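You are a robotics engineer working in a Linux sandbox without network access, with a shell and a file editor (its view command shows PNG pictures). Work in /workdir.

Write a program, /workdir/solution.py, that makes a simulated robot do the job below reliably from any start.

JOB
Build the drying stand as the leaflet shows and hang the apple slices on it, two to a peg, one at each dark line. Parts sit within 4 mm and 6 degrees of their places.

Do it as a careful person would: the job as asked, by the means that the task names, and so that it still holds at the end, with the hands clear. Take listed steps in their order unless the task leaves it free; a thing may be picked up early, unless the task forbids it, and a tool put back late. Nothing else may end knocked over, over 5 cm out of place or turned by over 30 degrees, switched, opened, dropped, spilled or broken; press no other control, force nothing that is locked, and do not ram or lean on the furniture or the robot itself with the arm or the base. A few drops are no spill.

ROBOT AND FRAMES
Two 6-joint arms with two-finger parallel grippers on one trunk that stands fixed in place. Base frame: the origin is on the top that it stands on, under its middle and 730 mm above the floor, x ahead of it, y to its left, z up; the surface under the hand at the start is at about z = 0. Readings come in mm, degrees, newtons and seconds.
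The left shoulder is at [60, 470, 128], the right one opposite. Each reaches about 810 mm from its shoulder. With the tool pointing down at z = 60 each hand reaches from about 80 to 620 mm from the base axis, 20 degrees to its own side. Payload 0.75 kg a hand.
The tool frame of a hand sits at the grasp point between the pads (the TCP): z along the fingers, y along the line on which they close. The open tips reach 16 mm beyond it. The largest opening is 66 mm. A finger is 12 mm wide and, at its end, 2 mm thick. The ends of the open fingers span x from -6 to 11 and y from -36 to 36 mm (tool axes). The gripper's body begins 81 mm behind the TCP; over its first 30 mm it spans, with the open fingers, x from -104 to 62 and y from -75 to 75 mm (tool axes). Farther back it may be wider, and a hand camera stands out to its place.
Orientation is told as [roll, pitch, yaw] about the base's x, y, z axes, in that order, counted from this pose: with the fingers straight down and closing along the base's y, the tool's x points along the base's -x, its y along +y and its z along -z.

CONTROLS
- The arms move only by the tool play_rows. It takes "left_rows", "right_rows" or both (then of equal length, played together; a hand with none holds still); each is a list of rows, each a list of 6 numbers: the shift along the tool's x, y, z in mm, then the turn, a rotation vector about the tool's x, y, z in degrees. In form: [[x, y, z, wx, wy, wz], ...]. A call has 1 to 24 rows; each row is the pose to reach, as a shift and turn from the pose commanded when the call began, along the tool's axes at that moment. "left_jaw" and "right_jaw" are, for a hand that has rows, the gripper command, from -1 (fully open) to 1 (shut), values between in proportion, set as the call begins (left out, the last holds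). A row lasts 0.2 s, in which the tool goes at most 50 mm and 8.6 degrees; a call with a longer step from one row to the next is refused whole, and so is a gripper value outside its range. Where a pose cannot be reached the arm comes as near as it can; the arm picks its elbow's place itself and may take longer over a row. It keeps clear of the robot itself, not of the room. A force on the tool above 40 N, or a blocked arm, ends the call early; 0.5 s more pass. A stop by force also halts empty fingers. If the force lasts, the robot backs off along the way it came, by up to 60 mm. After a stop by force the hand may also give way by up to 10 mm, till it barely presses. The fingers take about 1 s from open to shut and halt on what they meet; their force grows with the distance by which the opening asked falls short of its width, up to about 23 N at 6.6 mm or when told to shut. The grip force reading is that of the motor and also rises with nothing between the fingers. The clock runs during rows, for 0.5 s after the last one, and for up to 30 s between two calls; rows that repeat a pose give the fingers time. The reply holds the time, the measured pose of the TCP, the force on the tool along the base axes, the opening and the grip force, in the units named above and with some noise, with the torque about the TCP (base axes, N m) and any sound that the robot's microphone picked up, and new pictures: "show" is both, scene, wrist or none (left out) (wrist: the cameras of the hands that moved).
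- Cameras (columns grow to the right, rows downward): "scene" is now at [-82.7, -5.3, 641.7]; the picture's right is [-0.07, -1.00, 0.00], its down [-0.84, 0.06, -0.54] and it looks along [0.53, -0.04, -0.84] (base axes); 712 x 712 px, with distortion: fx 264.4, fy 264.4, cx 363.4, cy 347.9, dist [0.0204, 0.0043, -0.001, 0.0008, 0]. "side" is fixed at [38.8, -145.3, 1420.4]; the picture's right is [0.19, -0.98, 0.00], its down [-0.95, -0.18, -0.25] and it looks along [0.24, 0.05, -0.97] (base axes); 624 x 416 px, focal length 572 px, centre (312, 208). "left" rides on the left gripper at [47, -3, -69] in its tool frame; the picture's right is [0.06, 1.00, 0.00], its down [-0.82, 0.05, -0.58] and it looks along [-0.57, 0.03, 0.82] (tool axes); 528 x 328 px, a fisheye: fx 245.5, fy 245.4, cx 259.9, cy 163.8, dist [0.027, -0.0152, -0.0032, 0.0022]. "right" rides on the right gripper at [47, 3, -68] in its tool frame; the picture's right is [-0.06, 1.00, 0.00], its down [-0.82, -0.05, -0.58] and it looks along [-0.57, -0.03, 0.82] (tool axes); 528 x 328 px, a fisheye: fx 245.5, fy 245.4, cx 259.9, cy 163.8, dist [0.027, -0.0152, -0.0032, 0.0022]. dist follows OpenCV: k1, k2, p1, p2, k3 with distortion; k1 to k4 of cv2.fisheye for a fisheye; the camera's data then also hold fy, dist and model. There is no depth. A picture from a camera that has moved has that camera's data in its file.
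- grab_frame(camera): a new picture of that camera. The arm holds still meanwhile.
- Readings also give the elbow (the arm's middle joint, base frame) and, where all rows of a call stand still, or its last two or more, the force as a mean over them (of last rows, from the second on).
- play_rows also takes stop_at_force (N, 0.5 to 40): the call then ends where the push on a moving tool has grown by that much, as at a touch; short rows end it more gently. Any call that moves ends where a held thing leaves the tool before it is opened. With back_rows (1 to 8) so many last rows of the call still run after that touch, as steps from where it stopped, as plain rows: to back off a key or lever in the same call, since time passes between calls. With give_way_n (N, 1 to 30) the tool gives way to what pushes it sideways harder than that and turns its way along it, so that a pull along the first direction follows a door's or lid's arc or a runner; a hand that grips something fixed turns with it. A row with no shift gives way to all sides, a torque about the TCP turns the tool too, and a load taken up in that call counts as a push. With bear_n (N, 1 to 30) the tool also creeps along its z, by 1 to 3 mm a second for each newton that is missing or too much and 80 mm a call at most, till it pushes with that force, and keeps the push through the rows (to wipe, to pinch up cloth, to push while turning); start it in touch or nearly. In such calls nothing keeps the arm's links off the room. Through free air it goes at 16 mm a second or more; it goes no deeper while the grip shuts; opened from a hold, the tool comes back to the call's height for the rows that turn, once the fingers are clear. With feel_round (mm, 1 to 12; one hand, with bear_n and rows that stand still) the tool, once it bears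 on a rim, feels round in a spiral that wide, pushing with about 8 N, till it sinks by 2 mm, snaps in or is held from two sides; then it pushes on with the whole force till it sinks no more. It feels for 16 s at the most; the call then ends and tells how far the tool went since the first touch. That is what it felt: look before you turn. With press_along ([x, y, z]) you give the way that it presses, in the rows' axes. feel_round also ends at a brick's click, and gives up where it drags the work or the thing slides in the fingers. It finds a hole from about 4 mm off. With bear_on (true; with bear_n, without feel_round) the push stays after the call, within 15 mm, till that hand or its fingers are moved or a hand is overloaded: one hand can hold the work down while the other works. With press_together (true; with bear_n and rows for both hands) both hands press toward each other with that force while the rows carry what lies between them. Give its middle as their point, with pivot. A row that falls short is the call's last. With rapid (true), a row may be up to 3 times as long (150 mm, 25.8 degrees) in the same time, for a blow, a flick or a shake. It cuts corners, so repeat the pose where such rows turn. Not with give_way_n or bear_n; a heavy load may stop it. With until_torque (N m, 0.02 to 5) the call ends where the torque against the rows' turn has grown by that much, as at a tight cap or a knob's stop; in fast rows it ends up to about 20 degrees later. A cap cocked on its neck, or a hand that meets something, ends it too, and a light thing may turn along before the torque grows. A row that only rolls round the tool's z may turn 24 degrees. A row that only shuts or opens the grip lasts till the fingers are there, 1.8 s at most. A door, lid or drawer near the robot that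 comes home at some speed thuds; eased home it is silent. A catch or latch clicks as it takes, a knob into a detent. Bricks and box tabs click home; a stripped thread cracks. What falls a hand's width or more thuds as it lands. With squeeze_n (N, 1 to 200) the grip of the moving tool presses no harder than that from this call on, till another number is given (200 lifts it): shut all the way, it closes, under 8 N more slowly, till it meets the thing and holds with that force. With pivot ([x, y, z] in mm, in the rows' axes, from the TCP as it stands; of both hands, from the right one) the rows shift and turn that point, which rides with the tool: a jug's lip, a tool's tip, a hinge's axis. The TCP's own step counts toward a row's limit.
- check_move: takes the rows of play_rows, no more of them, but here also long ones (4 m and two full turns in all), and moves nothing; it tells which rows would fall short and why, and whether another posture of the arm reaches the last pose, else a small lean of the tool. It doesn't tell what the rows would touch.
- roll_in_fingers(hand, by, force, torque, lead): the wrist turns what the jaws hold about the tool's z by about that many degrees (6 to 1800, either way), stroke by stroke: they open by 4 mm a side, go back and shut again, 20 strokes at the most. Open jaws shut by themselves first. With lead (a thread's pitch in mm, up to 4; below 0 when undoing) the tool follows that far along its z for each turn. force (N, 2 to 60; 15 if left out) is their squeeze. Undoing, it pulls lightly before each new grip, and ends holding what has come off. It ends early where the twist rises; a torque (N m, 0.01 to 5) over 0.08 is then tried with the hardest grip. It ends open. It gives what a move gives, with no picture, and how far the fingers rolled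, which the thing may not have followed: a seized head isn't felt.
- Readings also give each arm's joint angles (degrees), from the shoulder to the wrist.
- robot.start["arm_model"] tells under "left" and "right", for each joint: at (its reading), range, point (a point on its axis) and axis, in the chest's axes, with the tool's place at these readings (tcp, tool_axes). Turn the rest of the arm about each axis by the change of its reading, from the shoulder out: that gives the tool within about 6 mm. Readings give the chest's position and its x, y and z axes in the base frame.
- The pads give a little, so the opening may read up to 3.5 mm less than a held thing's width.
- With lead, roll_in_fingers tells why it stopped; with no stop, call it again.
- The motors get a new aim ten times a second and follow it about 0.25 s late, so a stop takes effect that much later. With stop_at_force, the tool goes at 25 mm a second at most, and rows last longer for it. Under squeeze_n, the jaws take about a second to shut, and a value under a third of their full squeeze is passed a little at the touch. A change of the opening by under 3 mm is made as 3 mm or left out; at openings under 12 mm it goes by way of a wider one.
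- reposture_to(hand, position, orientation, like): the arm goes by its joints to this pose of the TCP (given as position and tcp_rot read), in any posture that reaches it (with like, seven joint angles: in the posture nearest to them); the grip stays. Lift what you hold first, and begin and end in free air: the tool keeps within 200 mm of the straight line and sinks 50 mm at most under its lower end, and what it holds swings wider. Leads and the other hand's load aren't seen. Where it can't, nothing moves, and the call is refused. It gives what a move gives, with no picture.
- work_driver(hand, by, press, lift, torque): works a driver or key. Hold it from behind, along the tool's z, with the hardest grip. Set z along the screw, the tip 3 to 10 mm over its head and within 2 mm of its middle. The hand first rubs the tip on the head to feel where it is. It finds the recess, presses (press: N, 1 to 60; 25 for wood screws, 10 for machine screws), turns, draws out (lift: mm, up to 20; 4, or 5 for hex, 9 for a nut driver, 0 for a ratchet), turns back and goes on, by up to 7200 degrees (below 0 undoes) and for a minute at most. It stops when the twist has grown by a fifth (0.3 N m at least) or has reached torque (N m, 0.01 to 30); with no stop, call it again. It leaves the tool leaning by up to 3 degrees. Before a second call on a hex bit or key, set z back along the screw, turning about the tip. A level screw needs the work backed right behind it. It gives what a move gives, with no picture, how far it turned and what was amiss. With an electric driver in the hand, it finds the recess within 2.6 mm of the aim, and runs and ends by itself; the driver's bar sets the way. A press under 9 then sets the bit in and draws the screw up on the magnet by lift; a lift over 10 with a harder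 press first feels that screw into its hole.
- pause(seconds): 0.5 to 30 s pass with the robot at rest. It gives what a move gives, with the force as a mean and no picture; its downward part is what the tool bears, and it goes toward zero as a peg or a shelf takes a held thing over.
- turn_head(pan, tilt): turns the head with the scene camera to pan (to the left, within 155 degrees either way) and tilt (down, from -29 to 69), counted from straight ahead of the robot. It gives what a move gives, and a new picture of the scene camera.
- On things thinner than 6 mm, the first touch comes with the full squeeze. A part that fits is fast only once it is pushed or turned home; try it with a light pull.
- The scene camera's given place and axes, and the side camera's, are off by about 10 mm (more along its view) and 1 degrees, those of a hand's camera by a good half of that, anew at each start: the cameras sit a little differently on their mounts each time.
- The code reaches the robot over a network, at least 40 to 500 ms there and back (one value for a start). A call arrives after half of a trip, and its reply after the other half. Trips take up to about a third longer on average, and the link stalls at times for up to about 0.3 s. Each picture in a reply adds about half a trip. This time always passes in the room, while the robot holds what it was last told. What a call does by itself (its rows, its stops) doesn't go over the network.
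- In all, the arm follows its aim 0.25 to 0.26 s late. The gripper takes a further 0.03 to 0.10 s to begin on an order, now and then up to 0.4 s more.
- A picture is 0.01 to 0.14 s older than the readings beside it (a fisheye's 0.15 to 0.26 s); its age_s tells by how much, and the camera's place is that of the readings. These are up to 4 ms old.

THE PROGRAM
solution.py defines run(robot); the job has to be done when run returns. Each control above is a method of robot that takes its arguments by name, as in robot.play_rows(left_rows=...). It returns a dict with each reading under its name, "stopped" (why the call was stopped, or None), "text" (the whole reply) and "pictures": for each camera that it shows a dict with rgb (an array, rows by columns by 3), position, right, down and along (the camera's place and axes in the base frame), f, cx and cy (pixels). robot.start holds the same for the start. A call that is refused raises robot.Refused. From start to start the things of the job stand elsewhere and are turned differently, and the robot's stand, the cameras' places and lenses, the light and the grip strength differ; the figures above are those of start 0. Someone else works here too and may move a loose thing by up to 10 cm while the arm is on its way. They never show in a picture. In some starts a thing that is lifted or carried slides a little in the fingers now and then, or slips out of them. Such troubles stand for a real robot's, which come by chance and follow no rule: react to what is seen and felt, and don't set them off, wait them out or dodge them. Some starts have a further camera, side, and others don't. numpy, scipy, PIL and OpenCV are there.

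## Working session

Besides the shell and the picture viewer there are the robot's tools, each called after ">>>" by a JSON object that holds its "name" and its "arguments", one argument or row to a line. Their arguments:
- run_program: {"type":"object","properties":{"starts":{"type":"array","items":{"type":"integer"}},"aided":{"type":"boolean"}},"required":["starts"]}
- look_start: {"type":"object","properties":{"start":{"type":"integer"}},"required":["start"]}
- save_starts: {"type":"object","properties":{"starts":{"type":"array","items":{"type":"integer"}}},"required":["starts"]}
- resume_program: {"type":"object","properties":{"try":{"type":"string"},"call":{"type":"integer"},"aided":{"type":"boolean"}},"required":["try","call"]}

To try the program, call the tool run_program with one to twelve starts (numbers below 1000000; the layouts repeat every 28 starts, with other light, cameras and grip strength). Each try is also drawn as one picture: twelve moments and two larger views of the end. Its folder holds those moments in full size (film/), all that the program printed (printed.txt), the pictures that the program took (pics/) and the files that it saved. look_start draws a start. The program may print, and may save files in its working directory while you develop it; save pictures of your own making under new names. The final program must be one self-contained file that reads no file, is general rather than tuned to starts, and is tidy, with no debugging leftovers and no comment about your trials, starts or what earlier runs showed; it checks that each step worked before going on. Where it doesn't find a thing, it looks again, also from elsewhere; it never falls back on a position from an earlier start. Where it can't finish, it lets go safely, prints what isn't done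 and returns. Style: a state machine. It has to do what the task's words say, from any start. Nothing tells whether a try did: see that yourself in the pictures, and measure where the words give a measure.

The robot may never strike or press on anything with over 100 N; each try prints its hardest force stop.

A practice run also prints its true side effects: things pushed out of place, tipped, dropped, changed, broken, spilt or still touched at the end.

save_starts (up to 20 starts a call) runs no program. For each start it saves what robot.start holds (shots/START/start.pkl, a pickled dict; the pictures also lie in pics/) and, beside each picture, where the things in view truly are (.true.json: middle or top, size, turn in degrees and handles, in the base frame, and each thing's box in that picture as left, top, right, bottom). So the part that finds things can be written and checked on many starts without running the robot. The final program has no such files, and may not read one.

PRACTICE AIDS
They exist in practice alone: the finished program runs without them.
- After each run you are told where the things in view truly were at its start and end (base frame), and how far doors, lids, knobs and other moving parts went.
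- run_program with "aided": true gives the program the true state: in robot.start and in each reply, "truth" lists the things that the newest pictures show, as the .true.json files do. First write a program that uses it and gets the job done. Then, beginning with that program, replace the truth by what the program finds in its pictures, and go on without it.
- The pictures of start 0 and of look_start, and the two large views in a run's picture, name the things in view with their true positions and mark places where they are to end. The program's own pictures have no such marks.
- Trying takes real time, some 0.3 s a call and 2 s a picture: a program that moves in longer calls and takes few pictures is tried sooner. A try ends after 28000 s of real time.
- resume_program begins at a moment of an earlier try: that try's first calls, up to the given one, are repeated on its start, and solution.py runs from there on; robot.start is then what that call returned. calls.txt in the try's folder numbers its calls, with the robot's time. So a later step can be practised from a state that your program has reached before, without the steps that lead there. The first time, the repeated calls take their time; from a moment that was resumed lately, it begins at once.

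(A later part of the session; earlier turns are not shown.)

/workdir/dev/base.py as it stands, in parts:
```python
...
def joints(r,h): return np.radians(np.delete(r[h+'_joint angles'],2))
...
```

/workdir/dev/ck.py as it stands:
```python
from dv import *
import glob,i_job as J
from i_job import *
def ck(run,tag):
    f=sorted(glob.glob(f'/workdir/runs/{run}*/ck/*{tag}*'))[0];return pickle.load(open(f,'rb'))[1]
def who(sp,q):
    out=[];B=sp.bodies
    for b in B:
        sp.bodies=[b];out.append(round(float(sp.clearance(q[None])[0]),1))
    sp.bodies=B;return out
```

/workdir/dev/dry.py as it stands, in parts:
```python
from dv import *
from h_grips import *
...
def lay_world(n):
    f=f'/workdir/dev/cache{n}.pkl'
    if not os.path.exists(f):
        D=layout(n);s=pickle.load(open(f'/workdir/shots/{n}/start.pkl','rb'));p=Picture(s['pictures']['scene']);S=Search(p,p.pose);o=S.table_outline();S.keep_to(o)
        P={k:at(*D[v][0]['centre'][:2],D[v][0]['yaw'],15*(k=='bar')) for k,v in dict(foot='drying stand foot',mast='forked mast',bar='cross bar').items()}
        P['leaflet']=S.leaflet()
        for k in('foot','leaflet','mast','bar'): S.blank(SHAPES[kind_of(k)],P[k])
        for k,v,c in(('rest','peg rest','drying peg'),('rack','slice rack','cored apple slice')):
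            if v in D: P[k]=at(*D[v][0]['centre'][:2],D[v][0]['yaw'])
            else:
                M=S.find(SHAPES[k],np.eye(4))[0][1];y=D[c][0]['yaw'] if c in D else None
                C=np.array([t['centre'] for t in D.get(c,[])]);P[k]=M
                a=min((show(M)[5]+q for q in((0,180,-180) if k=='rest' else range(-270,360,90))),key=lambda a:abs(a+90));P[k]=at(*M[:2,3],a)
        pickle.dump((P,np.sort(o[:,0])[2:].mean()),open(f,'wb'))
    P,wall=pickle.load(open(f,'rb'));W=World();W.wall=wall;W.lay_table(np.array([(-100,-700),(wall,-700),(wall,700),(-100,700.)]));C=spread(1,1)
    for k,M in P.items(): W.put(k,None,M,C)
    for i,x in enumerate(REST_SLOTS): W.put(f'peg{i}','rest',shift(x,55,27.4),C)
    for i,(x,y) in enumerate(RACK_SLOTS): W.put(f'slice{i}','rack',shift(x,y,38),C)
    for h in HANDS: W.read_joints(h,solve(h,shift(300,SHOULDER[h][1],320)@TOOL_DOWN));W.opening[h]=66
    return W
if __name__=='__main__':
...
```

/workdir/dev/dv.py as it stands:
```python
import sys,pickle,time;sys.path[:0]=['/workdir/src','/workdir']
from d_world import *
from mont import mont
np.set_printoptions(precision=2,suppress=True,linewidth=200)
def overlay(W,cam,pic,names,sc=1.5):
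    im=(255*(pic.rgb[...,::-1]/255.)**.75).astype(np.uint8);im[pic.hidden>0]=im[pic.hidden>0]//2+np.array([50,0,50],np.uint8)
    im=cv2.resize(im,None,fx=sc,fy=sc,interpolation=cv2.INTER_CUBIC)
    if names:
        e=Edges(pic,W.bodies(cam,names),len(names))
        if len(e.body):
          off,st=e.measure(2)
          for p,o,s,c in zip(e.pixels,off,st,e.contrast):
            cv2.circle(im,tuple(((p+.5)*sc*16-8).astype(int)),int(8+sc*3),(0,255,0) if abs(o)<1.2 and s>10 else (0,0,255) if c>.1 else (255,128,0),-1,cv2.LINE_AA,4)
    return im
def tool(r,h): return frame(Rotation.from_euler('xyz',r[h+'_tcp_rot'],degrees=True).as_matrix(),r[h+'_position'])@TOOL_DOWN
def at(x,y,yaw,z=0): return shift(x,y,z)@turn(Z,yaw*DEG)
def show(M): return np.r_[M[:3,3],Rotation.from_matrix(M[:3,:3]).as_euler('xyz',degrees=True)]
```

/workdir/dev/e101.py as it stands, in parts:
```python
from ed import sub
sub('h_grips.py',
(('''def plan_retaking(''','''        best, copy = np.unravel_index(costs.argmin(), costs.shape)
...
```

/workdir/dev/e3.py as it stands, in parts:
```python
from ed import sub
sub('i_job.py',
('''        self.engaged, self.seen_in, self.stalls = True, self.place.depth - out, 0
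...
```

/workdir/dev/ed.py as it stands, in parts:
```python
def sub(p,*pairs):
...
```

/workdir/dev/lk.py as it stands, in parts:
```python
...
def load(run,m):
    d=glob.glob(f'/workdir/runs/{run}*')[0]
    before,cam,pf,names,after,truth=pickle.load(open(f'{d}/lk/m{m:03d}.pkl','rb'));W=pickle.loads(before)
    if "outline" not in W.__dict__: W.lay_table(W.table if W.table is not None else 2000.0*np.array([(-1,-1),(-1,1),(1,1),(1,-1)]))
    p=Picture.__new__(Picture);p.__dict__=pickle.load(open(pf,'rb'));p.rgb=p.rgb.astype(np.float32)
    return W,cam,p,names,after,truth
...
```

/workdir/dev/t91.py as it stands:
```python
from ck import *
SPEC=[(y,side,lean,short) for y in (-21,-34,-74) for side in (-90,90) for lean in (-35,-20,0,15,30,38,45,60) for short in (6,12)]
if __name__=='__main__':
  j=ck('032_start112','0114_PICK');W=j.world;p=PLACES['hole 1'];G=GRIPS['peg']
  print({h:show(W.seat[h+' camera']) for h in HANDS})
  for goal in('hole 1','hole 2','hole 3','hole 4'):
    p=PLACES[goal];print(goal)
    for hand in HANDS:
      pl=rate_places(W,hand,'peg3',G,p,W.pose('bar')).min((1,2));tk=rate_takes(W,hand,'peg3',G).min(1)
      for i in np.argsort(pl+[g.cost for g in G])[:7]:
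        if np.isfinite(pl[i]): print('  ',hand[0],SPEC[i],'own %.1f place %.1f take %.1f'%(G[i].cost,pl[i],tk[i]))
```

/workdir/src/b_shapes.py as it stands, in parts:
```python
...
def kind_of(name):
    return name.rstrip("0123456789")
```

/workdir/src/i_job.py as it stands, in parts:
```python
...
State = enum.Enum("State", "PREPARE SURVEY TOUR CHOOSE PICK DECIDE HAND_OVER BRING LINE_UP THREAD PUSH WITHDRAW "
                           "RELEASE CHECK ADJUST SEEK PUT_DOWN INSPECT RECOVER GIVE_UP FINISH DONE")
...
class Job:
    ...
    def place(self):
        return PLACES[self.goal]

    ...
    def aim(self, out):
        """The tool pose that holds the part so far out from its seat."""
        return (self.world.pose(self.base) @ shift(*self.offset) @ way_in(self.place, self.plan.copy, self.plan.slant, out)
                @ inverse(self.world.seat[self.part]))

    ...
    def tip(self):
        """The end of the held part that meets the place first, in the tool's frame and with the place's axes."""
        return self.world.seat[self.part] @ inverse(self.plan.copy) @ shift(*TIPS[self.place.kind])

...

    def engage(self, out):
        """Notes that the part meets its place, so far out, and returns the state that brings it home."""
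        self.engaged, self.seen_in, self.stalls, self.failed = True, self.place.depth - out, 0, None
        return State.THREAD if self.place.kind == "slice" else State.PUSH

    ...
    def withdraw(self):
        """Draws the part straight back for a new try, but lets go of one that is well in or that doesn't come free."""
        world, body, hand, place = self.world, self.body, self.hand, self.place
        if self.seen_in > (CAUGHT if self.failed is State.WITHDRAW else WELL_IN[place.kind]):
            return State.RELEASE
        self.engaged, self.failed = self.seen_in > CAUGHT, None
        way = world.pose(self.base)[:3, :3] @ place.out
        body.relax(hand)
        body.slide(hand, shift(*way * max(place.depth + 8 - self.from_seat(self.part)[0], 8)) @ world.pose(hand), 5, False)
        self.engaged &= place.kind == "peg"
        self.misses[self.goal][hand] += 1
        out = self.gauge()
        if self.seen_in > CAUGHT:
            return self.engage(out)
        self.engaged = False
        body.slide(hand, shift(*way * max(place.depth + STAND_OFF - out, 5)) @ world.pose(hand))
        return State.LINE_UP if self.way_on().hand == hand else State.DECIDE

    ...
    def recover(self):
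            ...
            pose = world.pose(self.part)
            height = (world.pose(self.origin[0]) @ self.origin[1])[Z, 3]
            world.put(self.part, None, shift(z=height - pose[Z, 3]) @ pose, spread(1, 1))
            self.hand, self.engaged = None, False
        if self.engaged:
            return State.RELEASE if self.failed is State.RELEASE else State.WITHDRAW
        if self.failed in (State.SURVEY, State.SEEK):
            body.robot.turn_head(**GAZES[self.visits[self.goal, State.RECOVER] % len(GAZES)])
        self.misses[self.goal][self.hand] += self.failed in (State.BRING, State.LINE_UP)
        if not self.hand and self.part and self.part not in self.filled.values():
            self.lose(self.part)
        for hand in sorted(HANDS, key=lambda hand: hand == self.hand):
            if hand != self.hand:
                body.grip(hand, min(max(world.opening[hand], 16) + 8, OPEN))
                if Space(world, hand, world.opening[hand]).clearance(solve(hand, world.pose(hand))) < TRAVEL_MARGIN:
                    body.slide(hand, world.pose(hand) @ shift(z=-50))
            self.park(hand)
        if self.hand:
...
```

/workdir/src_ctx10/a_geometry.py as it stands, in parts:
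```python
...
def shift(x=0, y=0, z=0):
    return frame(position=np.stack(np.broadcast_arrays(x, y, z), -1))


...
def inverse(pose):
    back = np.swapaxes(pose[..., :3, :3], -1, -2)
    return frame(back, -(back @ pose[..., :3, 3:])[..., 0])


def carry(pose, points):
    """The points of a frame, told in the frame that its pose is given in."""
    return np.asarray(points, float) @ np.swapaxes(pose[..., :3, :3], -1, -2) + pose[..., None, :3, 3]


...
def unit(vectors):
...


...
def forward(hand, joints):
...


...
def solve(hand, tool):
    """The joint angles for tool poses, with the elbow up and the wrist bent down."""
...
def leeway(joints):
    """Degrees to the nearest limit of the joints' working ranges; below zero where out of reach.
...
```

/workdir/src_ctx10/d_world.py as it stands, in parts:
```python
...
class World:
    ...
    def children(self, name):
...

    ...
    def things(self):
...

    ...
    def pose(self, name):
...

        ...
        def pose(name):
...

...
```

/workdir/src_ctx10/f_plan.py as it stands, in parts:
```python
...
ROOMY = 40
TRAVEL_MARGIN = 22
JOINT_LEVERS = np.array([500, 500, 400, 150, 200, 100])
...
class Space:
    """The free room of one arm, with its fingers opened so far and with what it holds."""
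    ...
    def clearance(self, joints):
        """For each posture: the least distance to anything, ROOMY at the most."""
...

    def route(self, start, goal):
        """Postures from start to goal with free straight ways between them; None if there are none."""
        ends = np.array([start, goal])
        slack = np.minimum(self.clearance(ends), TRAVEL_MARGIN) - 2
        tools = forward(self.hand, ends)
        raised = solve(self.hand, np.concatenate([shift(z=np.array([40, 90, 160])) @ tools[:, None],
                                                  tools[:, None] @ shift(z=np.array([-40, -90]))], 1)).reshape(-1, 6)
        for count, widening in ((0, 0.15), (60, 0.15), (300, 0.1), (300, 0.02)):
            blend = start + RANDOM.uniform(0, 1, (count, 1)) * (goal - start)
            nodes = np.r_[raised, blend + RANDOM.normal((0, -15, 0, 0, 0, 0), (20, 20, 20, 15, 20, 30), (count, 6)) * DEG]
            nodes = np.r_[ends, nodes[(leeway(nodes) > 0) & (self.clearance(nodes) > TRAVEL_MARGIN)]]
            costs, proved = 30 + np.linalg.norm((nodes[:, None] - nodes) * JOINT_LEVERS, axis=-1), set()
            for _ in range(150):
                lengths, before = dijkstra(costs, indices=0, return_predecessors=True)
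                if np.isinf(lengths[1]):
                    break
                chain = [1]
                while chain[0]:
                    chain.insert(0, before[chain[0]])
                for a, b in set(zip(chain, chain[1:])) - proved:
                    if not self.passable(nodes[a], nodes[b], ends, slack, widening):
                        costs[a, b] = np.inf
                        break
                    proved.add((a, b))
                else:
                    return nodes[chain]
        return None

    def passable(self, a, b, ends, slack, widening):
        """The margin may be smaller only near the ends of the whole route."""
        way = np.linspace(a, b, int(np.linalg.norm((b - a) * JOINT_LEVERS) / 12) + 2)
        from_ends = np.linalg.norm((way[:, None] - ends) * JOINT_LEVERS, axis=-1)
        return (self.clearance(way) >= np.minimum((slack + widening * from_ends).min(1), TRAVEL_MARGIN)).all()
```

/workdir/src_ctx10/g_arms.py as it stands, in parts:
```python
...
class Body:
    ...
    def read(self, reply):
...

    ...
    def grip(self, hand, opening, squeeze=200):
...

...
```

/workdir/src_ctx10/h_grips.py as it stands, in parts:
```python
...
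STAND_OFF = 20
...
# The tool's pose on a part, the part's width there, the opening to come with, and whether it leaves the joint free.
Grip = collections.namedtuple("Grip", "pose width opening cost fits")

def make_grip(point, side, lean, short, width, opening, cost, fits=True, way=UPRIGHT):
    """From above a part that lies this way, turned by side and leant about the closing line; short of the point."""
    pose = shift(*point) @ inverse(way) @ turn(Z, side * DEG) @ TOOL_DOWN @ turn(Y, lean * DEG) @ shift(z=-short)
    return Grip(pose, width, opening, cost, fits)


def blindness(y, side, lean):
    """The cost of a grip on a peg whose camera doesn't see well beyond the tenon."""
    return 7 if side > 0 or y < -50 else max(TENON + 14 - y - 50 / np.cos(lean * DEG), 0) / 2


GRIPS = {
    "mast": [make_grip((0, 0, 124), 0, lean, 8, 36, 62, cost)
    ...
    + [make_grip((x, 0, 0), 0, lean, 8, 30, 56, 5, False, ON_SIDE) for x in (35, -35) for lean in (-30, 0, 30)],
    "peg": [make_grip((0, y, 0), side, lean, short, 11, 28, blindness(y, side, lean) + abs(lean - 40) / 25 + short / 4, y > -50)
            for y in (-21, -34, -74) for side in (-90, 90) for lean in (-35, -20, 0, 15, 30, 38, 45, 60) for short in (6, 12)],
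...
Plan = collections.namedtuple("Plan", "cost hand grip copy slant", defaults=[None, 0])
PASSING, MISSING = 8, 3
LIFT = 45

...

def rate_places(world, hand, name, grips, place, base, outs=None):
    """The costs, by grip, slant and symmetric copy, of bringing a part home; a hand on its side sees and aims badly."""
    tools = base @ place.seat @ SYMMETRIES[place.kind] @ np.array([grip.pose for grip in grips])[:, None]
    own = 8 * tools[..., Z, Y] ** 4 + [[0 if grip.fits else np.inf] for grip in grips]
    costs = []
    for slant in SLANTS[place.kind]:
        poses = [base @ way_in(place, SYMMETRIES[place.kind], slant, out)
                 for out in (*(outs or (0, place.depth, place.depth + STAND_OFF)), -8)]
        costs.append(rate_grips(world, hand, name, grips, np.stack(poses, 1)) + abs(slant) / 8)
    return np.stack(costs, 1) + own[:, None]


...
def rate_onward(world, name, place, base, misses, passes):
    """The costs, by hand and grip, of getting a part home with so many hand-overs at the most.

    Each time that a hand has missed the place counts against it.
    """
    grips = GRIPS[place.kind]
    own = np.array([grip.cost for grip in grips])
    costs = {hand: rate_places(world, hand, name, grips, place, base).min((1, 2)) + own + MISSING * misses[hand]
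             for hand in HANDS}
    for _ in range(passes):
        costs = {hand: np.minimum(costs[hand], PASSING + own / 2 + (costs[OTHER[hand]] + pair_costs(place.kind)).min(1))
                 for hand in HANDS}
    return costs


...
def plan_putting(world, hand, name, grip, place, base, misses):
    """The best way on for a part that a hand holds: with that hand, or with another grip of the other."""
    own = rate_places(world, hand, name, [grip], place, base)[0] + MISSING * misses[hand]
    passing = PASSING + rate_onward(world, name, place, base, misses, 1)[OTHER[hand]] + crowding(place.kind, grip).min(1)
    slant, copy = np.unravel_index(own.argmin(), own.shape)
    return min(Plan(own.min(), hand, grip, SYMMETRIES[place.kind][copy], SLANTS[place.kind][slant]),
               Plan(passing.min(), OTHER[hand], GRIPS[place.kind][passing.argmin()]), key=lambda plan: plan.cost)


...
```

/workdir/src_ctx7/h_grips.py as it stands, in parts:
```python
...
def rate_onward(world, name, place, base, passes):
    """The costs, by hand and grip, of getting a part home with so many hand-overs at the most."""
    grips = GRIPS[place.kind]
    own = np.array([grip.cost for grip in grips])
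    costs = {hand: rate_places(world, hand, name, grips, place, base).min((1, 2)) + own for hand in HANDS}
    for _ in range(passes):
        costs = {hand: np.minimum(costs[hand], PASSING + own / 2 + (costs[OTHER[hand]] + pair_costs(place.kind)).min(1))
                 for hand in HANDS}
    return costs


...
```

```bash
cd /workdir/dev; cat > t92.py <<'EOF'
from ck import *
import re
rows=[]
for d in sorted(glob.glob('/workdir/runs/02[5789]_*')+glob.glob('/workdir/runs/03[02]_*')):
    run=d.split('/')[-1];L=open(d+'/log.txt').read().split('\n');cur=None
    heads=[(i,l.split()) for i,l in enumerate(L) if l.startswith('==')]
    for k,(i,h) in enumerate(heads):
        if h[4]=='LINE_UP' and h[6]=='hole' and heads[k+1][1][4]=='PUSH':
            f=glob.glob(d+'/ck/%04d_PUSH*'%int(heads[k+1][1][1][1:]))
            if not f: continue
            j=pickle.load(open(f[0],'rb'))[1];W=j.world;hand=j.hand
            e=k+1
            while heads[e][1][4]=='PUSH': e+=1
            ok=heads[e][1][4]=='RELEASE' or (heads[e][1][4]=='WITHDRAW' and heads[e+1][1][4]=='RELEASE')
            seen=re.findall(r'bar:([\d.]+)',' '.join(L[i:heads[k+1][0]]))
            S=W.seat[j.part];tip=carry(S,[(0,TENON+14,0)])[0];gp=inverse(S);cam=W.seat[hand+' camera']
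            lean=np.degrees(np.arcsin(S[2,1]));side=int(S[0,1]<0)
            tool=W.pose(hand)
            rows.append((run,h[7],hand[0],side,lean,tip[0]-cam[0,3]-3,ok,e-k-1,len(seen),abs(tool[2,1]),leeway(W.joints[hand])))
pickle.dump(rows,open('/tmp/pegs.pkl','wb'))
EOF
python t92.py; python - <<'EOF'
import pickle,numpy as np,collections
R=pickle.load(open('/tmp/pegs.pkl','rb'));print(len(R))
g=collections.defaultdict(list)
for r in R: g[(r[3],'%3d'%(round(r[5]/4)*4) if not r[3] else '')].append(r)
for k in sorted(g,key=lambda k:(k[0],float(k[1] or 0))):
    v=g[k];print(k,len(v),'ok %.2f'%np.mean([r[6] for r in v]),'unseen',sum(r[8]==0 for r in v),'distinct',len({r[:2] for r in v}),'first-try ok %.2f'%np.mean(list({r[:2]:r[6] for r in v[::-1]}.values())))
g=collections.defaultdict(list)
for r in R: g[(r[3],round(r[4]/7.5)*7.5)].append(r)
for k in sorted(g):
    v=g[k];print(k,len(v),'ok %.2f'%np.mean([r[6] for r in v]),'unseen',sum(r[8]==0 for r in v),'distinct',len({r[:2] for r in v}))
c=collections.Counter(r[:2] for r in R)
for k,n in c.items():
    if n>2: print(k,[(r[2],r[3],round(r[4]),round(r[5]),r[6],round(r[9],1)) for r in R if r[:2]==k][:4],n)
EOF
```

```text
243
(0, '-12') 7 ok 0.86 unseen 0 distinct 6 first-try ok 0.83
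(0, ' -8') 11 ok 0.91 unseen 0 distinct 10 first-try ok 0.90
(0, ' -4') 31 ok 0.87 unseen 0 distinct 27 first-try ok 0.85
(0, '  0') 57 ok 0.93 unseen 0 distinct 53 first-try ok 0.94
(0, '  4') 51 ok 0.76 unseen 0 distinct 40 first-try ok 0.90
(0, '  8') 19 ok 0.74 unseen 0 distinct 15 first-try ok 0.80
(0, ' 12') 12 ok 1.00 unseen 0 distinct 12 first-try ok 1.00
(0, ' 16') 10 ok 1.00 unseen 4 distinct 10 first-try ok 1.00
(0, ' 20') 12 ok 0.42 unseen 5 distinct 6 first-try ok 0.67
(0, ' 24') 12 ok 0.08 unseen 12 distinct 2 first-try ok 0.50
(1, '') 21 ok 1.00 unseen 0 distinct 21 first-try ok 1.00
(0, -30.0) 1 ok 1.00 unseen 0 distinct 1
(0, -22.5) 24 ok 0.46 unseen 11 distinct 12
(0, 0.0) 4 ok 1.00 unseen 2 distinct 4
(0, 15.0) 21 ok 0.67 unseen 8 distinct 14
(0, 22.5) 1 ok 1.00 unseen 0 distinct 1
(0, 30.0) 59 ok 0.97 unseen 0 distinct 57
(0, 37.5) 33 ok 0.67 unseen 0 distinct 23
(0, 45.0) 79 ok 0.85 unseen 0 distinct 68
(1, -15.0) 9 ok 1.00 unseen 0 distinct 9
(1, 0.0) 11 ok 1.00 unseen 0 distinct 11
(1, 22.5) 1 ok 1.00 unseen 0 distinct 1
('027_start70', '4') [('l', 0, 45, 3, False, np.float64(0.9)), ('l', 0, 45, 4, False, np.float64(0.9)), ('l', 0, 46, 4, False, np.float64(0.9)), ('l', 0, 47, 3, True, np.float64(0.9))] 4
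('027_start71', '4') [('l', 0, 45, 3, False, np.float64(1.0)), ('l', 0, 42, 5, False, np.float64(1.0)), ('l', 0, 41, 6, False, np.float64(1.0)), ('l', 0, 41, 6, False, np.float64(1.0))] 11
('028_start79', '4') [('l', 0, 15, 19, False, np.float64(1.0)), ('l', 0, 15, 18, False, np.float64(1.0)), ('l', 0, 15, 18, False, np.float64(1.0)), ('l', 0, 15, 18, False, np.float64(1.0))] 6
('028_start83', '1') [('l', 0, 45, -7, False, np.float64(0.0)), ('l', 0, 44, -7, True, np.float64(0.0)), ('r', 0, 29, 17, True, np.float64(0.5))] 3
('030_start93', '1') [('l', 0, 45, 2, True, np.float64(0.3)), ('r', 0, 14, 21, False, np.float64(0.0)), ('r', 0, 14, 21, False, np.float64(0.0)), ('r', 0, 14, 21, True, np.float64(0.0))] 4
('030_start93', '2') [('l', 0, 38, 9, False, np.float64(0.5)), ('l', 0, 38, 9, True, np.float64(0.5)), ('r', 0, 30, 4, True, np.float64(0.0))] 3
('030_start98', '1') [('r', 0, -20, 0, False, np.float64(0.0)), ('r', 0, -21, 0, False, np.float64(0.0)), ('r', 0, -24, -1, True, np.float64(0.0))] 3
('032_start112', '1') [('r', 0, -20, 24, False, np.float64(0.5)), ('r', 0, -20, 24, False, np.float64(0.5)), ('r', 0, -20, 24, False, np.float64(0.5)), ('r', 0, -20, 24, False, np.float64(0.5))] 11
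```

```bash
cd /workdir/dev; cat > e5.py <<'EOF'
from ed import sub
sub('h_grips.py',
('''Grip = collections.namedtuple("Grip", "pose width opening cost fits")''',
 '''# Grips that differ only in how deep the part sits between the fingers are of one sort.
Grip = collections.namedtuple("Grip", "pose width opening cost fits sort")'''),
('return Grip(pose, width, opening, cost, fits)','return Grip(pose, width, opening, cost, fits, (point, side, lean))'),
(('def blindness(y, side, lean):','GRIPS = {'),''),
('blindness(y, side, lean) + abs(lean - 40) / 25 + short / 4','abs(lean - 40) / 25 + short / 4'),
('PASSING, MISSING = 8, 3\n','PASSING, MISSING, PERSISTING = 8, 3, 10\n'),
('''def rate_places(world''','''def blindness(camera, grip):
    """The cost of a grip on a peg for how little a camera that sits so on the tool sees of the hole."""
    shoulder, beyond = carry(inverse(grip.pose), [(0, 0, 0), (0, TENON + 14, 0)])[:, X]
    cut_off = beyond - camera[X, 3] - 3
    return 7 if beyond < shoulder else max(cut_off, 0) / 2 + 2 * max(cut_off - 14, 0)


def handicap(misses, hand, grips):
    """The costs of grips for each time that this hand has missed a place, and for doing so often with their sort."""
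    return MISSING * misses[hand] + PERSISTING * np.array([max(misses[hand, grip.sort] - 2, 0) for grip in grips])


def rate_places(world'''),
('''    costs = []
    for slant''','''    if place.kind == "peg":
        own += [[blindness(world.seat[hand + " camera"], grip)] for grip in grips]
    costs = []
    for slant'''),
('''    """The costs, by hand and grip, of getting a part home with so many hand-overs at the most.

    Each time that a hand has missed the place counts against it.
    """
''','''    """The costs, by hand and grip, of getting a part home with so many hand-overs at the most."""
'''),
('.min((1, 2)) + own + MISSING * misses[hand]','.min((1, 2)) + own + handicap(misses, hand, grips)'),
('place, base)[0] + MISSING * misses[hand]','place, base)[0] + handicap(misses, hand, [grip])'))
sub('i_job.py',
('''    def engage(self, out):''','''    def note_miss(self):
        self.misses[self.goal].update([self.hand, (self.hand, self.grip.sort)])

    def engage(self, out):'''),
('''        self.misses[self.goal][hand] += 1
''','''        self.note_miss()
'''),
('''        self.misses[self.goal][self.hand] += self.failed in (State.BRING, State.LINE_UP)
''','''        if self.hand and self.failed in (State.BRING, State.LINE_UP):
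            self.note_miss()
'''))
sub('/workdir/dev/dry.py',("W.opening[h]=66\n","W.opening[h]=66;W.put(h+' camera',h,shift(float(os.environ.get('CX',47)),0,-68),C)\n"))
EOF
cp dry.py dry_old.py; sed -i 's#^from dv import \*#import sys;sys.path[:0]=["/workdir/src_ctx10"];import h_grips\nfrom dv import *#' dry_old.py; PYTHONPATH=. python e5.py; (OMP_NUM_THREADS=1 python dry_old.py > /tmp/d0.txt 2>&1 & OMP_NUM_THREADS=1 python dry.py > /tmp/d1.txt 2>&1; wait); paste <(cut -d'|' -f1,2 /tmp/d0.txt) <(cut -d'|' -f2 /tmp/d1.txt); cd ..; for s in 93 94 99 100 101 102 103 104 105 106 107; do python dev/sm.py 032_start$s | grep -E "^#|!!|WITHDRAW|CHECK|ADJUST|SEEK|PUT_DOWN" | cut -c1-200; done
```

```text
 0 [ 497. -120.  180.] 801 L>15 R1 | R27 R14 L7 L4 	 L>29 R14 L7 L4 
 1 [ 461. -122.  -97.] 808 R3 R1 | L3 L9 L>17 L>17 	 L3 L8 L>14 L>14 
 2 [ 476. -133. -176.] 687 R1 R1 | R15 R12 L8 L5 	 R15 R12 L8 L5 
 3 [ 479. -190.    3.] 720 R2 R1 | R5 R14 L>17 L>17 	 R5 L>13 L>13 L>13 
 4 [ 467. -132.   -2.] 722 L24 R4 | R3 R3 R4 R7 	 R3 R3 R4 R7 
 5 [ 413. -188. -179.] 765 R2 R0 | R14 R12 L12 L10 	 R14 R11 L12 L10 
 6 [ 444. -126.  -84.] 857 R4 R1 | L3 L9 L>17 L>17 	 L3 L8 L>14 L>14 
 7 [ 392. -165.  166.] 758 L>15 R0 | R11 R12 L4 L4 	 R11 R12 L4 L4 
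 8 [ 533. -207. -167.] 797 R1 R2 | R19 R17 L>17 L>17 	 R19 L>15 L>14 L>14 
 9 [ 455. -136.  -95.] 856 R4 R3 | L3 L10 L>17 L>17 	 L3 L10 L>14 L>14 
10 [441. -90. -94.] 834 R5 R3 | L3 L3 L>17 L>17 	 L3 L3 L>14 L>14 
11 [ 423. -174.  179.] 670 R2 R0 | R11 R9 L11 L6 	 R11 R8 L11 L6 
12 [ 315. -176.  -88.] 690 R0 R0 | L3 R4 R7 L>17 	 L3 R4 R7 L>13 
13 [ 353. -129.   86.] 773 L5 R4 | L11 L14 L>18 L>18 	 L11 L>14 L>14 L>15 
14 [ 397. -158.  104.] 759 R7 R0 | L10 L15 L>19 L>19 	 L10 L>15 L>15 L>15 
15 [ 552. -181. -173.] 842 R2 R1 | R24 R18 L>18 L>18 	 L>23 R18 L>14 L>14 
16 [342. -53.   0.] 628 L10 L4 | L>17 L>17 L13 L16 	 L>14 L>14 L13 L>14 
17 [ 363. -134.  -96.] 754 L6 R0 | L3 L4 R12 L>17 	 L3 L4 R12 L>13 
18 [ 460. -133.  -90.] 831 R4 R1 | L3 R11 L>17 L>17 	 L3 L10 L>13 L>14 
19 [ 528. -124.   -2.] 756 L>17 R4 | R6 R8 R13 R16 	 R6 R8 R13 L>14 
20 [ 392. -114.   96.] 809 R0 R0 | L11 L12 L>19 L>19 	 L11 L12 L>15 L>15 
21 [ 441. -151.  -87.] 822 R2 R2 | L3 R15 L>17 L>17 	 L3 L>13 L>13 L>13 
22 [ 434. -222.    8.] 732 L>15 R0 | R5 R6 L>17 L>17 	 R5 R6 L>13 L>13 
23 [ 403. -136.   87.] 746 R0 R2 | L11 R14 L>18 L>19 	 L11 R14 L>15 L>15 
24 [ 429. -169.  174.] 674 R1 R0 | R19 R14 L8 L4 	 L>17 R13 L8 L4 
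25 [ 568. -225. -171.] 852 R2 R3 | R21 R14 R16 L>17 	 R20 R13 L>14 L>13 
26 [ 558. -209. -163.] 836 R2 R3 | R19 R11 L>17 L>17 	 R18 R11 L>13 L>13 
27 [307. -44. -90.] 705 L3 R1 | L4 L8 L11 L16 	 L4 L8 L11 L>14 
# 032_start93
   !! Trouble in BRING: the foot is not where it should be <m71 c37 r mast:0.86>
   !! Trouble in THREAD: the peg1 is not where it should be <m277 c456 r foot:0.92 bar:0.91 s5:0.93 p1:0.22 s4:0.92 p2:1.00 p3:0.93>
    RECOVER WITHDRAW44, lt24, [-0.6 -1.3 0. -0.6 0. -0. ]
   !! undone []
# 032_start94
   !! Trouble in PUSH: the foot is not where it should be <m103 c67 r mast:0.97>
    RECOVER WITHDRAW [ 0.1 0. -1.3 0. -0.1 0.3]
c107 h1 L lp23, WITHDRAW30, lp15,p6,p1, [-0.1 -0.7 0. 0.3 -0. -0.3]
   !! Trouble in PICK: the right arm was stopped: stopped in row 7 (right hand): the held thing left the tool; the commanded pose is now the measured one
    RECOVER SEEK
c566 o2 R lt22, [-1. -1. 0.1 -0.8 -0. 0.6] INSPECT CHECK [-0.4 -2.1 0.1 2.9 0. -2.5] CHECK [-0.7 -2.8 -0.1 -1.1 -0. 1.2]
   !! undone []
# 032_start99
c55 f R lp19,p6,p6,6,p6,6, WITHDRAW [ 0. -0.2 0.3 0.2 0. 0.1]
   !! Trouble in THREAD: the slice6 is not where it should be <m266 c470 r s6:0.35>
    RECOVER WITHDRAW34, lt20, [ 0. 1.9 0. -0.5 -0. -2.2]
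c525 o2 R lt22, [ 0.1 0.4 -0.2 -0.9 0. 1.1] INSPECT CHECK [ 0. -1.6 -0.1 2.3 0. -1.7] [-0.1 -1.5 -0.1 2. -0. -1.2] CHECK [-0.6 1.6 -0.1 0.2 0. 0.1] [ 0. 0. -0. -0. 0. 0.] [-1.6 0.2 0.1 -0.4 -0. 0.5] C
c580 ADJUST o1 -1,t [-0.3 -2.6 -0.3 -3.1 0. 3.2] CHECK [-0.1 0.7 -0.2 -0.6 -0. 0.3] [-0.3 0.5 -0.2 1.4 0. -0.3] INSPECT CHECK [-0. -1.3 0.1 2.8 -0. 1.6] CHECK [-0.1 -1. 0.2 2.6 0. 0.1] [-0.1 -1.3 -0.1
   !! undone []
# 032_start100
c23 s L lp35,33, WITHDRAW42, lp34,33, WITHDRAW45, lp31,23,p15,10,p-1, [ 0. -0.1 -0.9 0. 0.6 0.3]
c100 f L lp29,30, WITHDRAW48, lp29,30,p30,20,p12,12,p13,12, WITHDRAW [ 0.1 -0.1 -0.5 -0. 0.5 0.6]
c564 o3 R lt22, [-0.1 -0.2 -0.1 -0.4 0. -0. ] INSPECT CHECK [ 0. -1.9 -0.2 2.9 -0. -0.4] [ 0.2 -1.8 -0.1 3. -0. 0.4] [ 0.2 -1.9 -0.2 3. -0. -0.1] CHECK [ 0.5 2.9 -0.2 -1.2 0. -0.1]
   !! undone []
# 032_start101
c103 h1 L lp23, WITHDRAW30, lp16,p9,p1, [-0.1 -0.9 0. 0.9 -0. 0.3]
c214 h4 L>R lp17,p9,p0, [ 0.1 -0.3 -0. 1.5 -0. -0.2] INSPECT CHECK [ 0.3 0.5 -0.2 2.1 -0. -1.9] [ 0.1 -0.4 0. 1.1 -0. -0. ]
c505 o2 R lt25, [-0.3 0.8 -0. -1.7 0. -0.6] INSPECT CHECK [-0.3 -1.8 0.1 0.9 0. 0.4] CHECK [-0.4 -2.4 0.1 2.3 0. -1. ] [ 0.2 -1.1 -0.1 3.4 -0. -0.6] [ 0. -1.3 -0.1 3.8 0. -1. ] CHECK [ 0.7 1.1 -0.4 -1
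   !! undone []
# 032_start102
c501 o2 R lt22, [-0.3 0.4 -0. -1.4 0. -1. ] INSPECT CHECK [ 0.1 -1.9 -0.1 3.3 0. -0.3] [ 0.2 -2. -0.1 2.9 -0. 0.4] [ 0.1 -1.9 -0.2 3.4 -0. 0.2] CHECK [-0.1 -1.5 -0.1 2.6 0. 0.6] [-0.1 -1.5 -0.2 2.4 0.
   !! undone []
# 032_start103
   !! Trouble in LINE_UP: the mast is not where it should be <m99 c104 r bar:0.98>
c140 h4 R lp14,p8,p4,p3, [-0.1 -2.4 -0.1 1.4 0. -1.3] CHECK [-0.1 -2.2 -0. 1.5 -0. -0.9] [-0.1 -2.3 -0.1 1.4 -0. -1. ] [-0.1 -2.3 -0.1 1.2 -0. -0.9]
c182 ADJUST h4 2,p1, [ 0. -1. 0. 1.2 0. -1. ]
   !! Trouble in PICK: the right arm was stopped: stopped in row 7 (right hand): the held thing left the tool; the commanded pose is now the measured one
    RECOVER SEEK INSPECT
c578 o3 R lt23, [ 0.2 -0.8 -0. -1.6 0. -0.1] INSPECT CHECK [-0.6 -0.2 -0.2 -0.9 0. -0.2] [ 0.5 -0.4 -0.4 -1. 0. -0.1] unseen<m423 c623 r s6:0.37>
   !! undone []
# 032_start104
   !! Trouble in BRING: the foot is not where it should be <m71 c37 r mast:0.79>
c525 o3 R lt22, [-0.1 -1.4 -0.1 -0.5 -0. -0.1] INSPECT CHECK [-0. -2.5 -0.2 2.5 0. -2.2] [ 0. -1.9 -0. 3.3 -0. -1.7] [ 0.1 -2.1 -0.1 3. -0. -1.9]
   !! undone []
# 032_start105
   !! undone []
# 032_start106
c178 h2 L>R lp18,18,p15,12,p8,p4,p3, [ 0. -2.8 -0. 2.2 0. -2.5] CHECK [-0.1 -2.8 -0. 2.2 0. -2.3] [-0.2 -2.9 -0.2 2.2 0. -1.5] [-0.1 -2.9 -0.1 2.2 -0. -2.3]
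c252 ADJUST h2 3,p0, [ 0.3 -0.5 -0. 1.7 -0. 1.8]
   !! undone []
# 032_start107
   !! Trouble in PICK: the right arm finds no free way
    RECOVER SEEK
   !! Trouble in PICK: the right arm finds no free way
    RECOVER SEEK
   !! Trouble in PICK: the right arm finds no free way
    RECOVER SEEK
c527 o3 R lt24, [0.6 0.3 0.2 1. 0. 0.1] INSPECT CHECK [-0.1 -2. 0. 2.7 0. -0.7] CHECK [ 0.9 -0.3 -0.2 -0. 0. -0.4]
   !! undone []
```

```bash
cd /workdir; ls runs/032_start107 | head -20; grep -n -B8 -A14 "finds no free way" runs/032_start107/log.txt | grep -v moved | cut -c1-170 | head -70
```

```text
calls.pkl
calls.txt
ck
film
film.png
lk
log.txt
pics
printed.txt
solution.py
200-     [ 1.4 -0.7  0.8  0.2  0.4 -1.7] [5.4, -7.0, -0.7]
201-== c121 t273 real305 RELEASE peg3 hole 4 left
203-   m114 c125 l foot:0.93 mast:0.89 bar:0.93 p3:0.94
204-seated [-0.  -0.5  0.   1.6 -0.  -1.8]
205-== c125 t280 real311 CHOOSE peg3 hole 4 None
206-== c125 t280 real311 PICK peg3 hole 3 None
208:Trouble in PICK: the right arm finds no free way
209-== c128 t291 real327 RECOVER peg2 hole 3 None
210-== c132 t302 real333 SURVEY peg2 hole 3 None
211-   m115 c133 s foot:0.96 mast:0.96 bar:0.99 p3:0.80
212-   m116 c133 s rack:0.85 s0:0.66 s1:0.75 s2:0.83 s3:0.77 s4:0.64 s5:0.78 s6:0.77 s7:0.85
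213-   m117 c133 s rest:0.94 p0:0.94 p1:0.91 p2:0.88
214-== c133 t302 real335 CHOOSE peg2 hole 3 None
215-== c133 t302 real335 SEEK peg2 hole 3 None
217-   m118 c137 l rest:0.67 p0:0.93 p1:0.76 p2:0.71
218-   m119 c137 l rest:0.67 p0:0.94 p1:0.77 p2:0.71
219-   m120 c137 l rest:0.80 p0:0.93 p1:0.75 p2:0.73
220-   m121 c137 l rack:0.94 s1:0.86 s2:0.85 s3:0.77 s5:0.76 s6:0.67 s7:0.71
221-   m122 c137 l foot:0.99 mast:0.89 bar:0.87 p3:0.87
223-   m123 c140 l rest:0.89 p0:0.94 p1:0.95 p2:0.95
224-   m124 c140 l 
225-   m125 c140 l foot:1.00 p3:0.68
226-== c140 t322 real351 CHOOSE peg2 hole 3 None
227-== c140 t322 real351 PICK peg2 hole 3 None
229:Trouble in PICK: the right arm finds no free way
230-== c142 t328 real361 RECOVER peg2 hole 3 None
231-== c146 t338 real365 SURVEY peg2 hole 3 None
232-   m126 c147 s foot:0.96 mast:0.97 bar:0.99 p3:0.80
233-   m127 c147 s rack:0.81 s0:0.65 s1:0.79 s2:0.83 s3:0.77 s4:0.69 s5:0.75 s6:0.77 s7:0.91
234-   m128 c147 s rest:0.92 p0:0.97 p1:0.91 p2:0.88
235-== c147 t338 real369 CHOOSE peg2 hole 3 None
236-== c147 t338 real369 SEEK peg2 hole 3 None
238-   m129 c150 l rest:0.78 p0:0.89 p1:0.74 p2:0.78
239-   m130 c150 l 
240-   m131 c150 l foot:1.00
241-== c150 t346 real377 CHOOSE peg2 hole 3 None
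242-== c150 t346 real377 PICK peg2 hole 3 None
244:Trouble in PICK: the right arm finds no free way
245-== c152 t353 real387 RECOVER peg2 hole 3 None
246-== c156 t364 real392 SURVEY peg2 hole 3 None
247-   m132 c157 s foot:0.96 mast:0.97 bar:0.99 p3:0.80
248-   m133 c157 s rack:0.81 s0:0.65 s1:0.79 s2:0.86 s3:0.77 s4:0.73 s5:0.75 s6:0.77 s7:0.85
249-   m134 c157 s rest:0.95 p0:0.97 p1:0.91 p2:0.88
250-== c157 t364 real394 CHOOSE peg2 hole 3 None
251-== c157 t364 real394 SEEK peg2 hole 3 None
253-   m135 c161 l rest:0.84 p0:0.88 p1:0.83 p2:0.69
254-   m136 c161 l 
255-   m137 c161 l foot:1.00 bar:1.00 p3:1.00
257-   m138 c163 l rest:0.61 p0:0.89 p1:0.92 p2:0.90
258-   m139 c163 l rest:0.63 p0:0.89 p1:0.90 p2:0.91
```

```bash
cd /workdir/dev; cat > t93.py <<'EOF'
from ck import *
import re,time
for d in sorted(glob.glob('/workdir/runs/02[5789]_*')+glob.glob('/workdir/runs/03[02]_*')):
    L=open(d+'/log.txt').read().split('\n')
    for i,l in enumerate(L):
        if 'no free way' in l:
            h=[x for x in L[:i] if x.startswith('==')][-1];nx=[x for x in L[i:] if x.startswith('==')][0];print(d[-12:],l,h,nx.split()[1])
EOF
python t93.py; python - <<'EOF'
import sys;sys.path.insert(0,'/workdir/dev')
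from ck import *
import time
from t91 import SPEC
j=ck('032_start107','0140_PICK');W=j.world
import src_dummy if False else None
EOF
```

```text
/027_start72 Trouble in PICK: the left arm finds no free way == c65 t140 real171 PICK mast fork None c66
/030_start92 Trouble in BRING: the right arm finds no free way == c329 t676 real780 BRING slice4 inner line of peg 1 right c329
/030_start95 Trouble in BRING: the right arm finds no free way == c354 t730 real849 BRING slice6 inner line of peg 2 right c354
/030_start95 Trouble in BRING: the right arm finds no free way == c490 t991 real1210 BRING slice4 outer line of peg 2 right c490
032_start107 Trouble in PICK: the right arm finds no free way == c125 t280 real311 PICK peg3 hole 3 None c128
032_start107 Trouble in PICK: the right arm finds no free way == c140 t322 real351 PICK peg2 hole 3 None c142
032_start107 Trouble in PICK: the right arm finds no free way == c150 t346 real377 PICK peg2 hole 3 None c152  File "<stdin>", line 6
    import src_dummy if False else None
                     ^^
SyntaxError: invalid syntax
```

```bash
cd /workdir/dev; cat > t94.py <<'EOF'
import sys
from ck import *
import h_grips as H
H.Grip.__new__.__defaults__=(None,)
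import time
def case(run,tag):
    j=ck(run,tag);W=j.world
    if 'PICK' in tag:
        spare=[n for n in W.things() if kind_of(n)==j.place.kind and n not in j.filled.values()]
        nxt=sorted(glob.glob(f'/workdir/runs/{run}*/ck/*RECOVER*'));nxt=[f for f in nxt if f.split('/')[-1][:4]>=tag[:4]][0]
        j=pickle.load(open(nxt,'rb'))[1];W=j.world;hand=j.plan.hand
        tool=W.pose(j.part)@j.plan.copy@j.plan.grip.pose@shift(z=-60)
    else: hand=j.hand;tool=j.aim(j.place.depth+STAND_OFF)
    return W,hand,tool
CASES=[('032_start107','0140_PICK'),('032_start107','0125_PICK'),('027_start72','0065_PICK'),('030_start92','0329_BRING'),('030_start95','0354_BRING'),('030_start95','0490_BRING')]
if __name__=='__main__':
  for c in CASES:
    W,hand,tool=case(*c);sp=Space(W,hand,W.opening[hand]);a,b=solve(hand,W.pose(hand)),solve(hand,tool)
    print(c,hand,'start',a/DEG,sp.clearance(a[None]),'goal',b/DEG,sp.clearance(b[None]),leeway(b),show(tool).round())
    print('   ',dict(zip([n for n in W.things() if n not in W.children(hand)]+['trunk','g','u','f'],who(sp,b))))
    t=time.time();print('   ',[sp.route(a,b) is not None for _ in range(4)],time.time()-t)
EOF
python t94.py
```

```text
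('032_start107', '0140_PICK') right start [  0.24 -22.37  93.24  -0.29 107.67   0.05] [40.] goal [ 68.98  43.9   64.2  -40.18  36.94 -79.38] [6.41] 22.102476556181657 [ 369.  118.   73. -144.  -32.  -17.]
    {'leaflet': 40.0, 'foot': 40.0, 'slice0': 40.0, 'slice1': 40.0, 'slice2': 40.0, 'slice3': 40.0, 'slice4': 40.0, 'slice5': 40.0, 'slice6': 40.0, 'slice7': 40.0, 'rack': 40.0, 'peg0': 40.0, 'peg1': 40.0, 'peg2': 34.1, 'peg3': 25.7, 'rest': 30.4, 'bar': 6.4, 'mast': 40.0, 'trunk': 40.0, 'g': 40.0, 'u': 40.0, 'f': 40.0}
    [True, True, False, False] 13.897916078567505
('032_start107', '0125_PICK') right start [ -0.09 -22.36  93.4   -0.3  107.72  -0.12] [40.] goal [ 68.78  43.53  64.97 -40.65  36.55 -78.99] [6.64] 22.46908288802306 [ 370.  115.   73. -144.  -32.  -17.]
    {'leaflet': 40.0, 'foot': 40.0, 'slice0': 40.0, 'slice1': 40.0, 'slice2': 40.0, 'slice3': 40.0, 'slice4': 40.0, 'slice5': 40.0, 'slice6': 40.0, 'slice7': 40.0, 'rack': 40.0, 'peg0': 40.0, 'peg1': 40.0, 'peg2': 34.1, 'peg3': 25.1, 'rest': 30.2, 'bar': 6.6, 'mast': 40.0, 'trunk': 40.0, 'g': 40.0, 'u': 40.0, 'f': 40.0}
    [True, True, True, False] 10.192138910293579Traceback (most recent call last):
  File "/workdir/dev/t94.py", line 18, in <module>
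    W,hand,tool=case(*c);sp=Space(W,hand,W.opening[hand]);a,b=solve(hand,W.pose(hand)),solve(hand,tool)
                            ~~~~~^^^^^^^^^^^^^^^^^^^^^^^^
  File "/workdir/src/f_plan.py", line 38, in __init__
    self.hand, self.wall = hand, world.table.bounds[1, X]
                                 ^^^^^^^^^^^^^^^^^^
AttributeError: 'numpy.ndarray' object has no attribute 'bounds'. Did you mean: 'round'?
```

```bash
cd /workdir/dev; sed -i "s/('027_start72','0065_PICK'),//; s/for c in CASES:/for c in CASES[2:]:/" t94.py; python t94.py
```

```text
('030_start92', '0329_BRING') right start [-22.79 -12.95 128.03  11.98  75.04  45.41] [22.16] goal [ 41.46  42.04  48.88 -28.24  52.    35.91] [15.26] 13.95870421908774 [ 608.  -85.  165. -174.   45. -162.]
    {'leaflet': 40.0, 'foot': 40.0, 'slice0': 40.0, 'slice1': 40.0, 'slice2': 40.0, 'slice3': 40.0, 'slice5': 40.0, 'slice6': 40.0, 'slice7': 40.0, 'rack': 40.0, 'peg0': 40.0, 'peg1': 40.0, 'peg2': 27.0, 'peg3': 15.3, 'rest': 40.0, 'bar': 40.0, 'mast': 40.0, 'trunk': 40.0, 'g': 40.0, 'u': 40.0, 'f': 40.0}
    [True, True, True, True] 3.259167194366455
('030_start95', '0354_BRING') right start [ 35.1  -17.82 131.     0.    66.48 124.89] [26.52] goal [  53.91   31.2    61.19  -27.45   75.7  -120.94] [15.26] 26.591471155355297 [455. -80. 167. 175. -29.   0.]
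    {'leaflet': 19.4, 'foot': 40.0, 'slice0': 40.0, 'slice1': 40.0, 'slice2': 40.0, 'slice3': 40.0, 'slice4': 40.0, 'slice5': 40.0, 'slice7': 40.0, 'rack': 40.0, 'peg0': 40.0, 'peg1': 40.0, 'peg2': 15.3, 'peg3': 32.8, 'rest': 40.0, 'bar': 40.0, 'mast': 40.0, 'trunk': 40.0, 'g': 40.0, 'u': 40.0, 'f': 40.0}
    [True, True, True, False] 16.059656381607056
('030_start95', '0490_BRING') right start [ 25.88  -3.64 116.56   0.35  66.62 114.97] [28.09] goal [  54.46   32.15   60.64  -28.42   75.98 -121.16] [15.26] 25.93564264954299 [455. -76. 163. 173. -30.   2.]
    {'leaflet': 15.4, 'foot': 40.0, 'slice0': 40.0, 'slice1': 40.0, 'slice2': 40.0, 'slice3': 40.0, 'slice5': 40.0, 'slice6': 40.0, 'slice7': 40.0, 'rack': 40.0, 'peg0': 40.0, 'peg1': 40.0, 'peg2': 15.3, 'peg3': 39.5, 'rest': 40.0, 'bar': 40.0, 'mast': 40.0, 'trunk': 40.0, 'g': 40.0, 'u': 40.0, 'f': 40.0}
    [True, True, True, True] 12.994555234909058
```

```bash
cd /workdir/dev; cat > e6.py <<'EOF'
from ed import sub
sub('f_plan.py',(('    def route(self, start, goal):',None),'''    def route(self, start, goal):
        """Postures from start to goal with free straight ways between them; None if there are none."""
        ends = np.array([start, goal])
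        slack = np.minimum(self.clearance(ends), TRAVEL_MARGIN) - 2
        tools = forward(self.hand, ends)
        raised = solve(self.hand, np.concatenate([shift(z=np.array([40, 90, 160])) @ tools[:, None],
                                                  tools[:, None] @ shift(z=np.array([-40, -90]))], 1)).reshape(-1, 6)
        for count, widening in ((0, 0.15), (60, 0.15), (200, 0.1), (200, 0.05), (300, 0.02)):
            blend = start + RANDOM.uniform(0, 1, (count, 1)) * (goal - start)
            nodes = np.r_[raised, blend + RANDOM.normal((0, -15, 0, 0, 0, 0), (20, 20, 20, 15, 20, 30), (count, 6)) * DEG]
            if count:
                nodes = np.r_[nodes, self.way_out(start), self.way_out(goal)]
            nodes = np.r_[ends, nodes[(leeway(nodes) > 0) & self.roomy(nodes, ends, slack, widening)]]
            tightness = (ROOMY - self.clearance(nodes)) / 8 * (count > 0)
            costs = 30 + np.linalg.norm((nodes[:, None] - nodes) * JOINT_LEVERS, axis=-1) * (1 + tightness[:, None] + tightness)
            proved = set()
            for _ in range(150):
                lengths, before = dijkstra(costs, indices=0, return_predecessors=True)
                if np.isinf(lengths[1]):
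                    break
                chain = [1]
                while chain[0]:
                    chain.insert(0, before[chain[0]])
                for a, b in set(zip(chain, chain[1:])) - proved:
                    steps = int(np.linalg.norm((nodes[b] - nodes[a]) * JOINT_LEVERS) / 12) + 2
                    if not self.roomy(np.linspace(nodes[a], nodes[b], steps), ends, slack, widening).all():
                        costs[a, b] = np.inf
                        break
                    proved.add((a, b))
                else:
                    return nodes[chain]
        return None

    def way_out(self, joints):
        """Postures that lead out of a tight spot, step by step toward more room."""
        way = [joints]
        for _ in range(8):
            tries = way[-1] + 25 * unit(RANDOM.normal(size=(60, 6))) / JOINT_LEVERS
            from_end = np.linalg.norm((tries - joints) * JOINT_LEVERS, axis=1)
            way.append(tries[np.argmax(self.clearance(tries) + 0.1 * from_end + 10 * np.minimum(leeway(tries), 0))])
        return way[1:]

    def roomy(self, postures, ends, slack, widening):
        """Which postures keep the margin; it may be smaller only near the ends of the whole route."""
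        from_ends = np.linalg.norm((postures[:, None] - ends) * JOINT_LEVERS, axis=-1)
        return self.clearance(postures) >= np.minimum((slack + widening * from_ends).min(1), TRAVEL_MARGIN)
'''))
EOF
PYTHONPATH=. python e6.py; cat > t95.py <<'EOF'
from t94 import *
for c in CASES:
    W,hand,tool=case(*c);sp=Space(W,hand,W.opening[hand]);a,b=solve(hand,W.pose(hand)),solve(hand,tool)
    t=time.time();R=[sp.route(a,b) for _ in range(8)]
    print(c,[None if r is None else (len(r),int(np.linalg.norm(np.diff(r,axis=0)*JOINT_LEVERS,axis=1).sum())) for r in R],'%.1f'%((time.time()-t)/8))
EOF
python t95.py
```

```text
('032_start107', '0140_PICK') [(4, 1096), (4, 1034), (5, 1081), (4, 1099), (5, 1065), (5, 1101), (5, 1142), (5, 1108)] 0.4
('032_start107', '0125_PICK') [(5, 1064), (4, 1113), (4, 1080), (4, 1065), (5, 1069), (5, 1222), (4, 1062), (5, 1110)] 0.5
('030_start92', '0329_BRING') [(6, 1104), (6, 1187), (5, 1129), (6, 1135), (5, 1064), (6, 1129), (6, 1114), (6, 1075)] 0.6
('030_start95', '0354_BRING') [(8, 1117), (6, 1105), (7, 990), (6, 1038), (6, 1002), (6, 977), (6, 1245), (6, 1124)] 1.3
('030_start95', '0490_BRING') [(6, 922), (6, 944), (7, 879), (7, 929), (7, 911), (7, 946), (7, 986), (7, 967)] 2.7
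```

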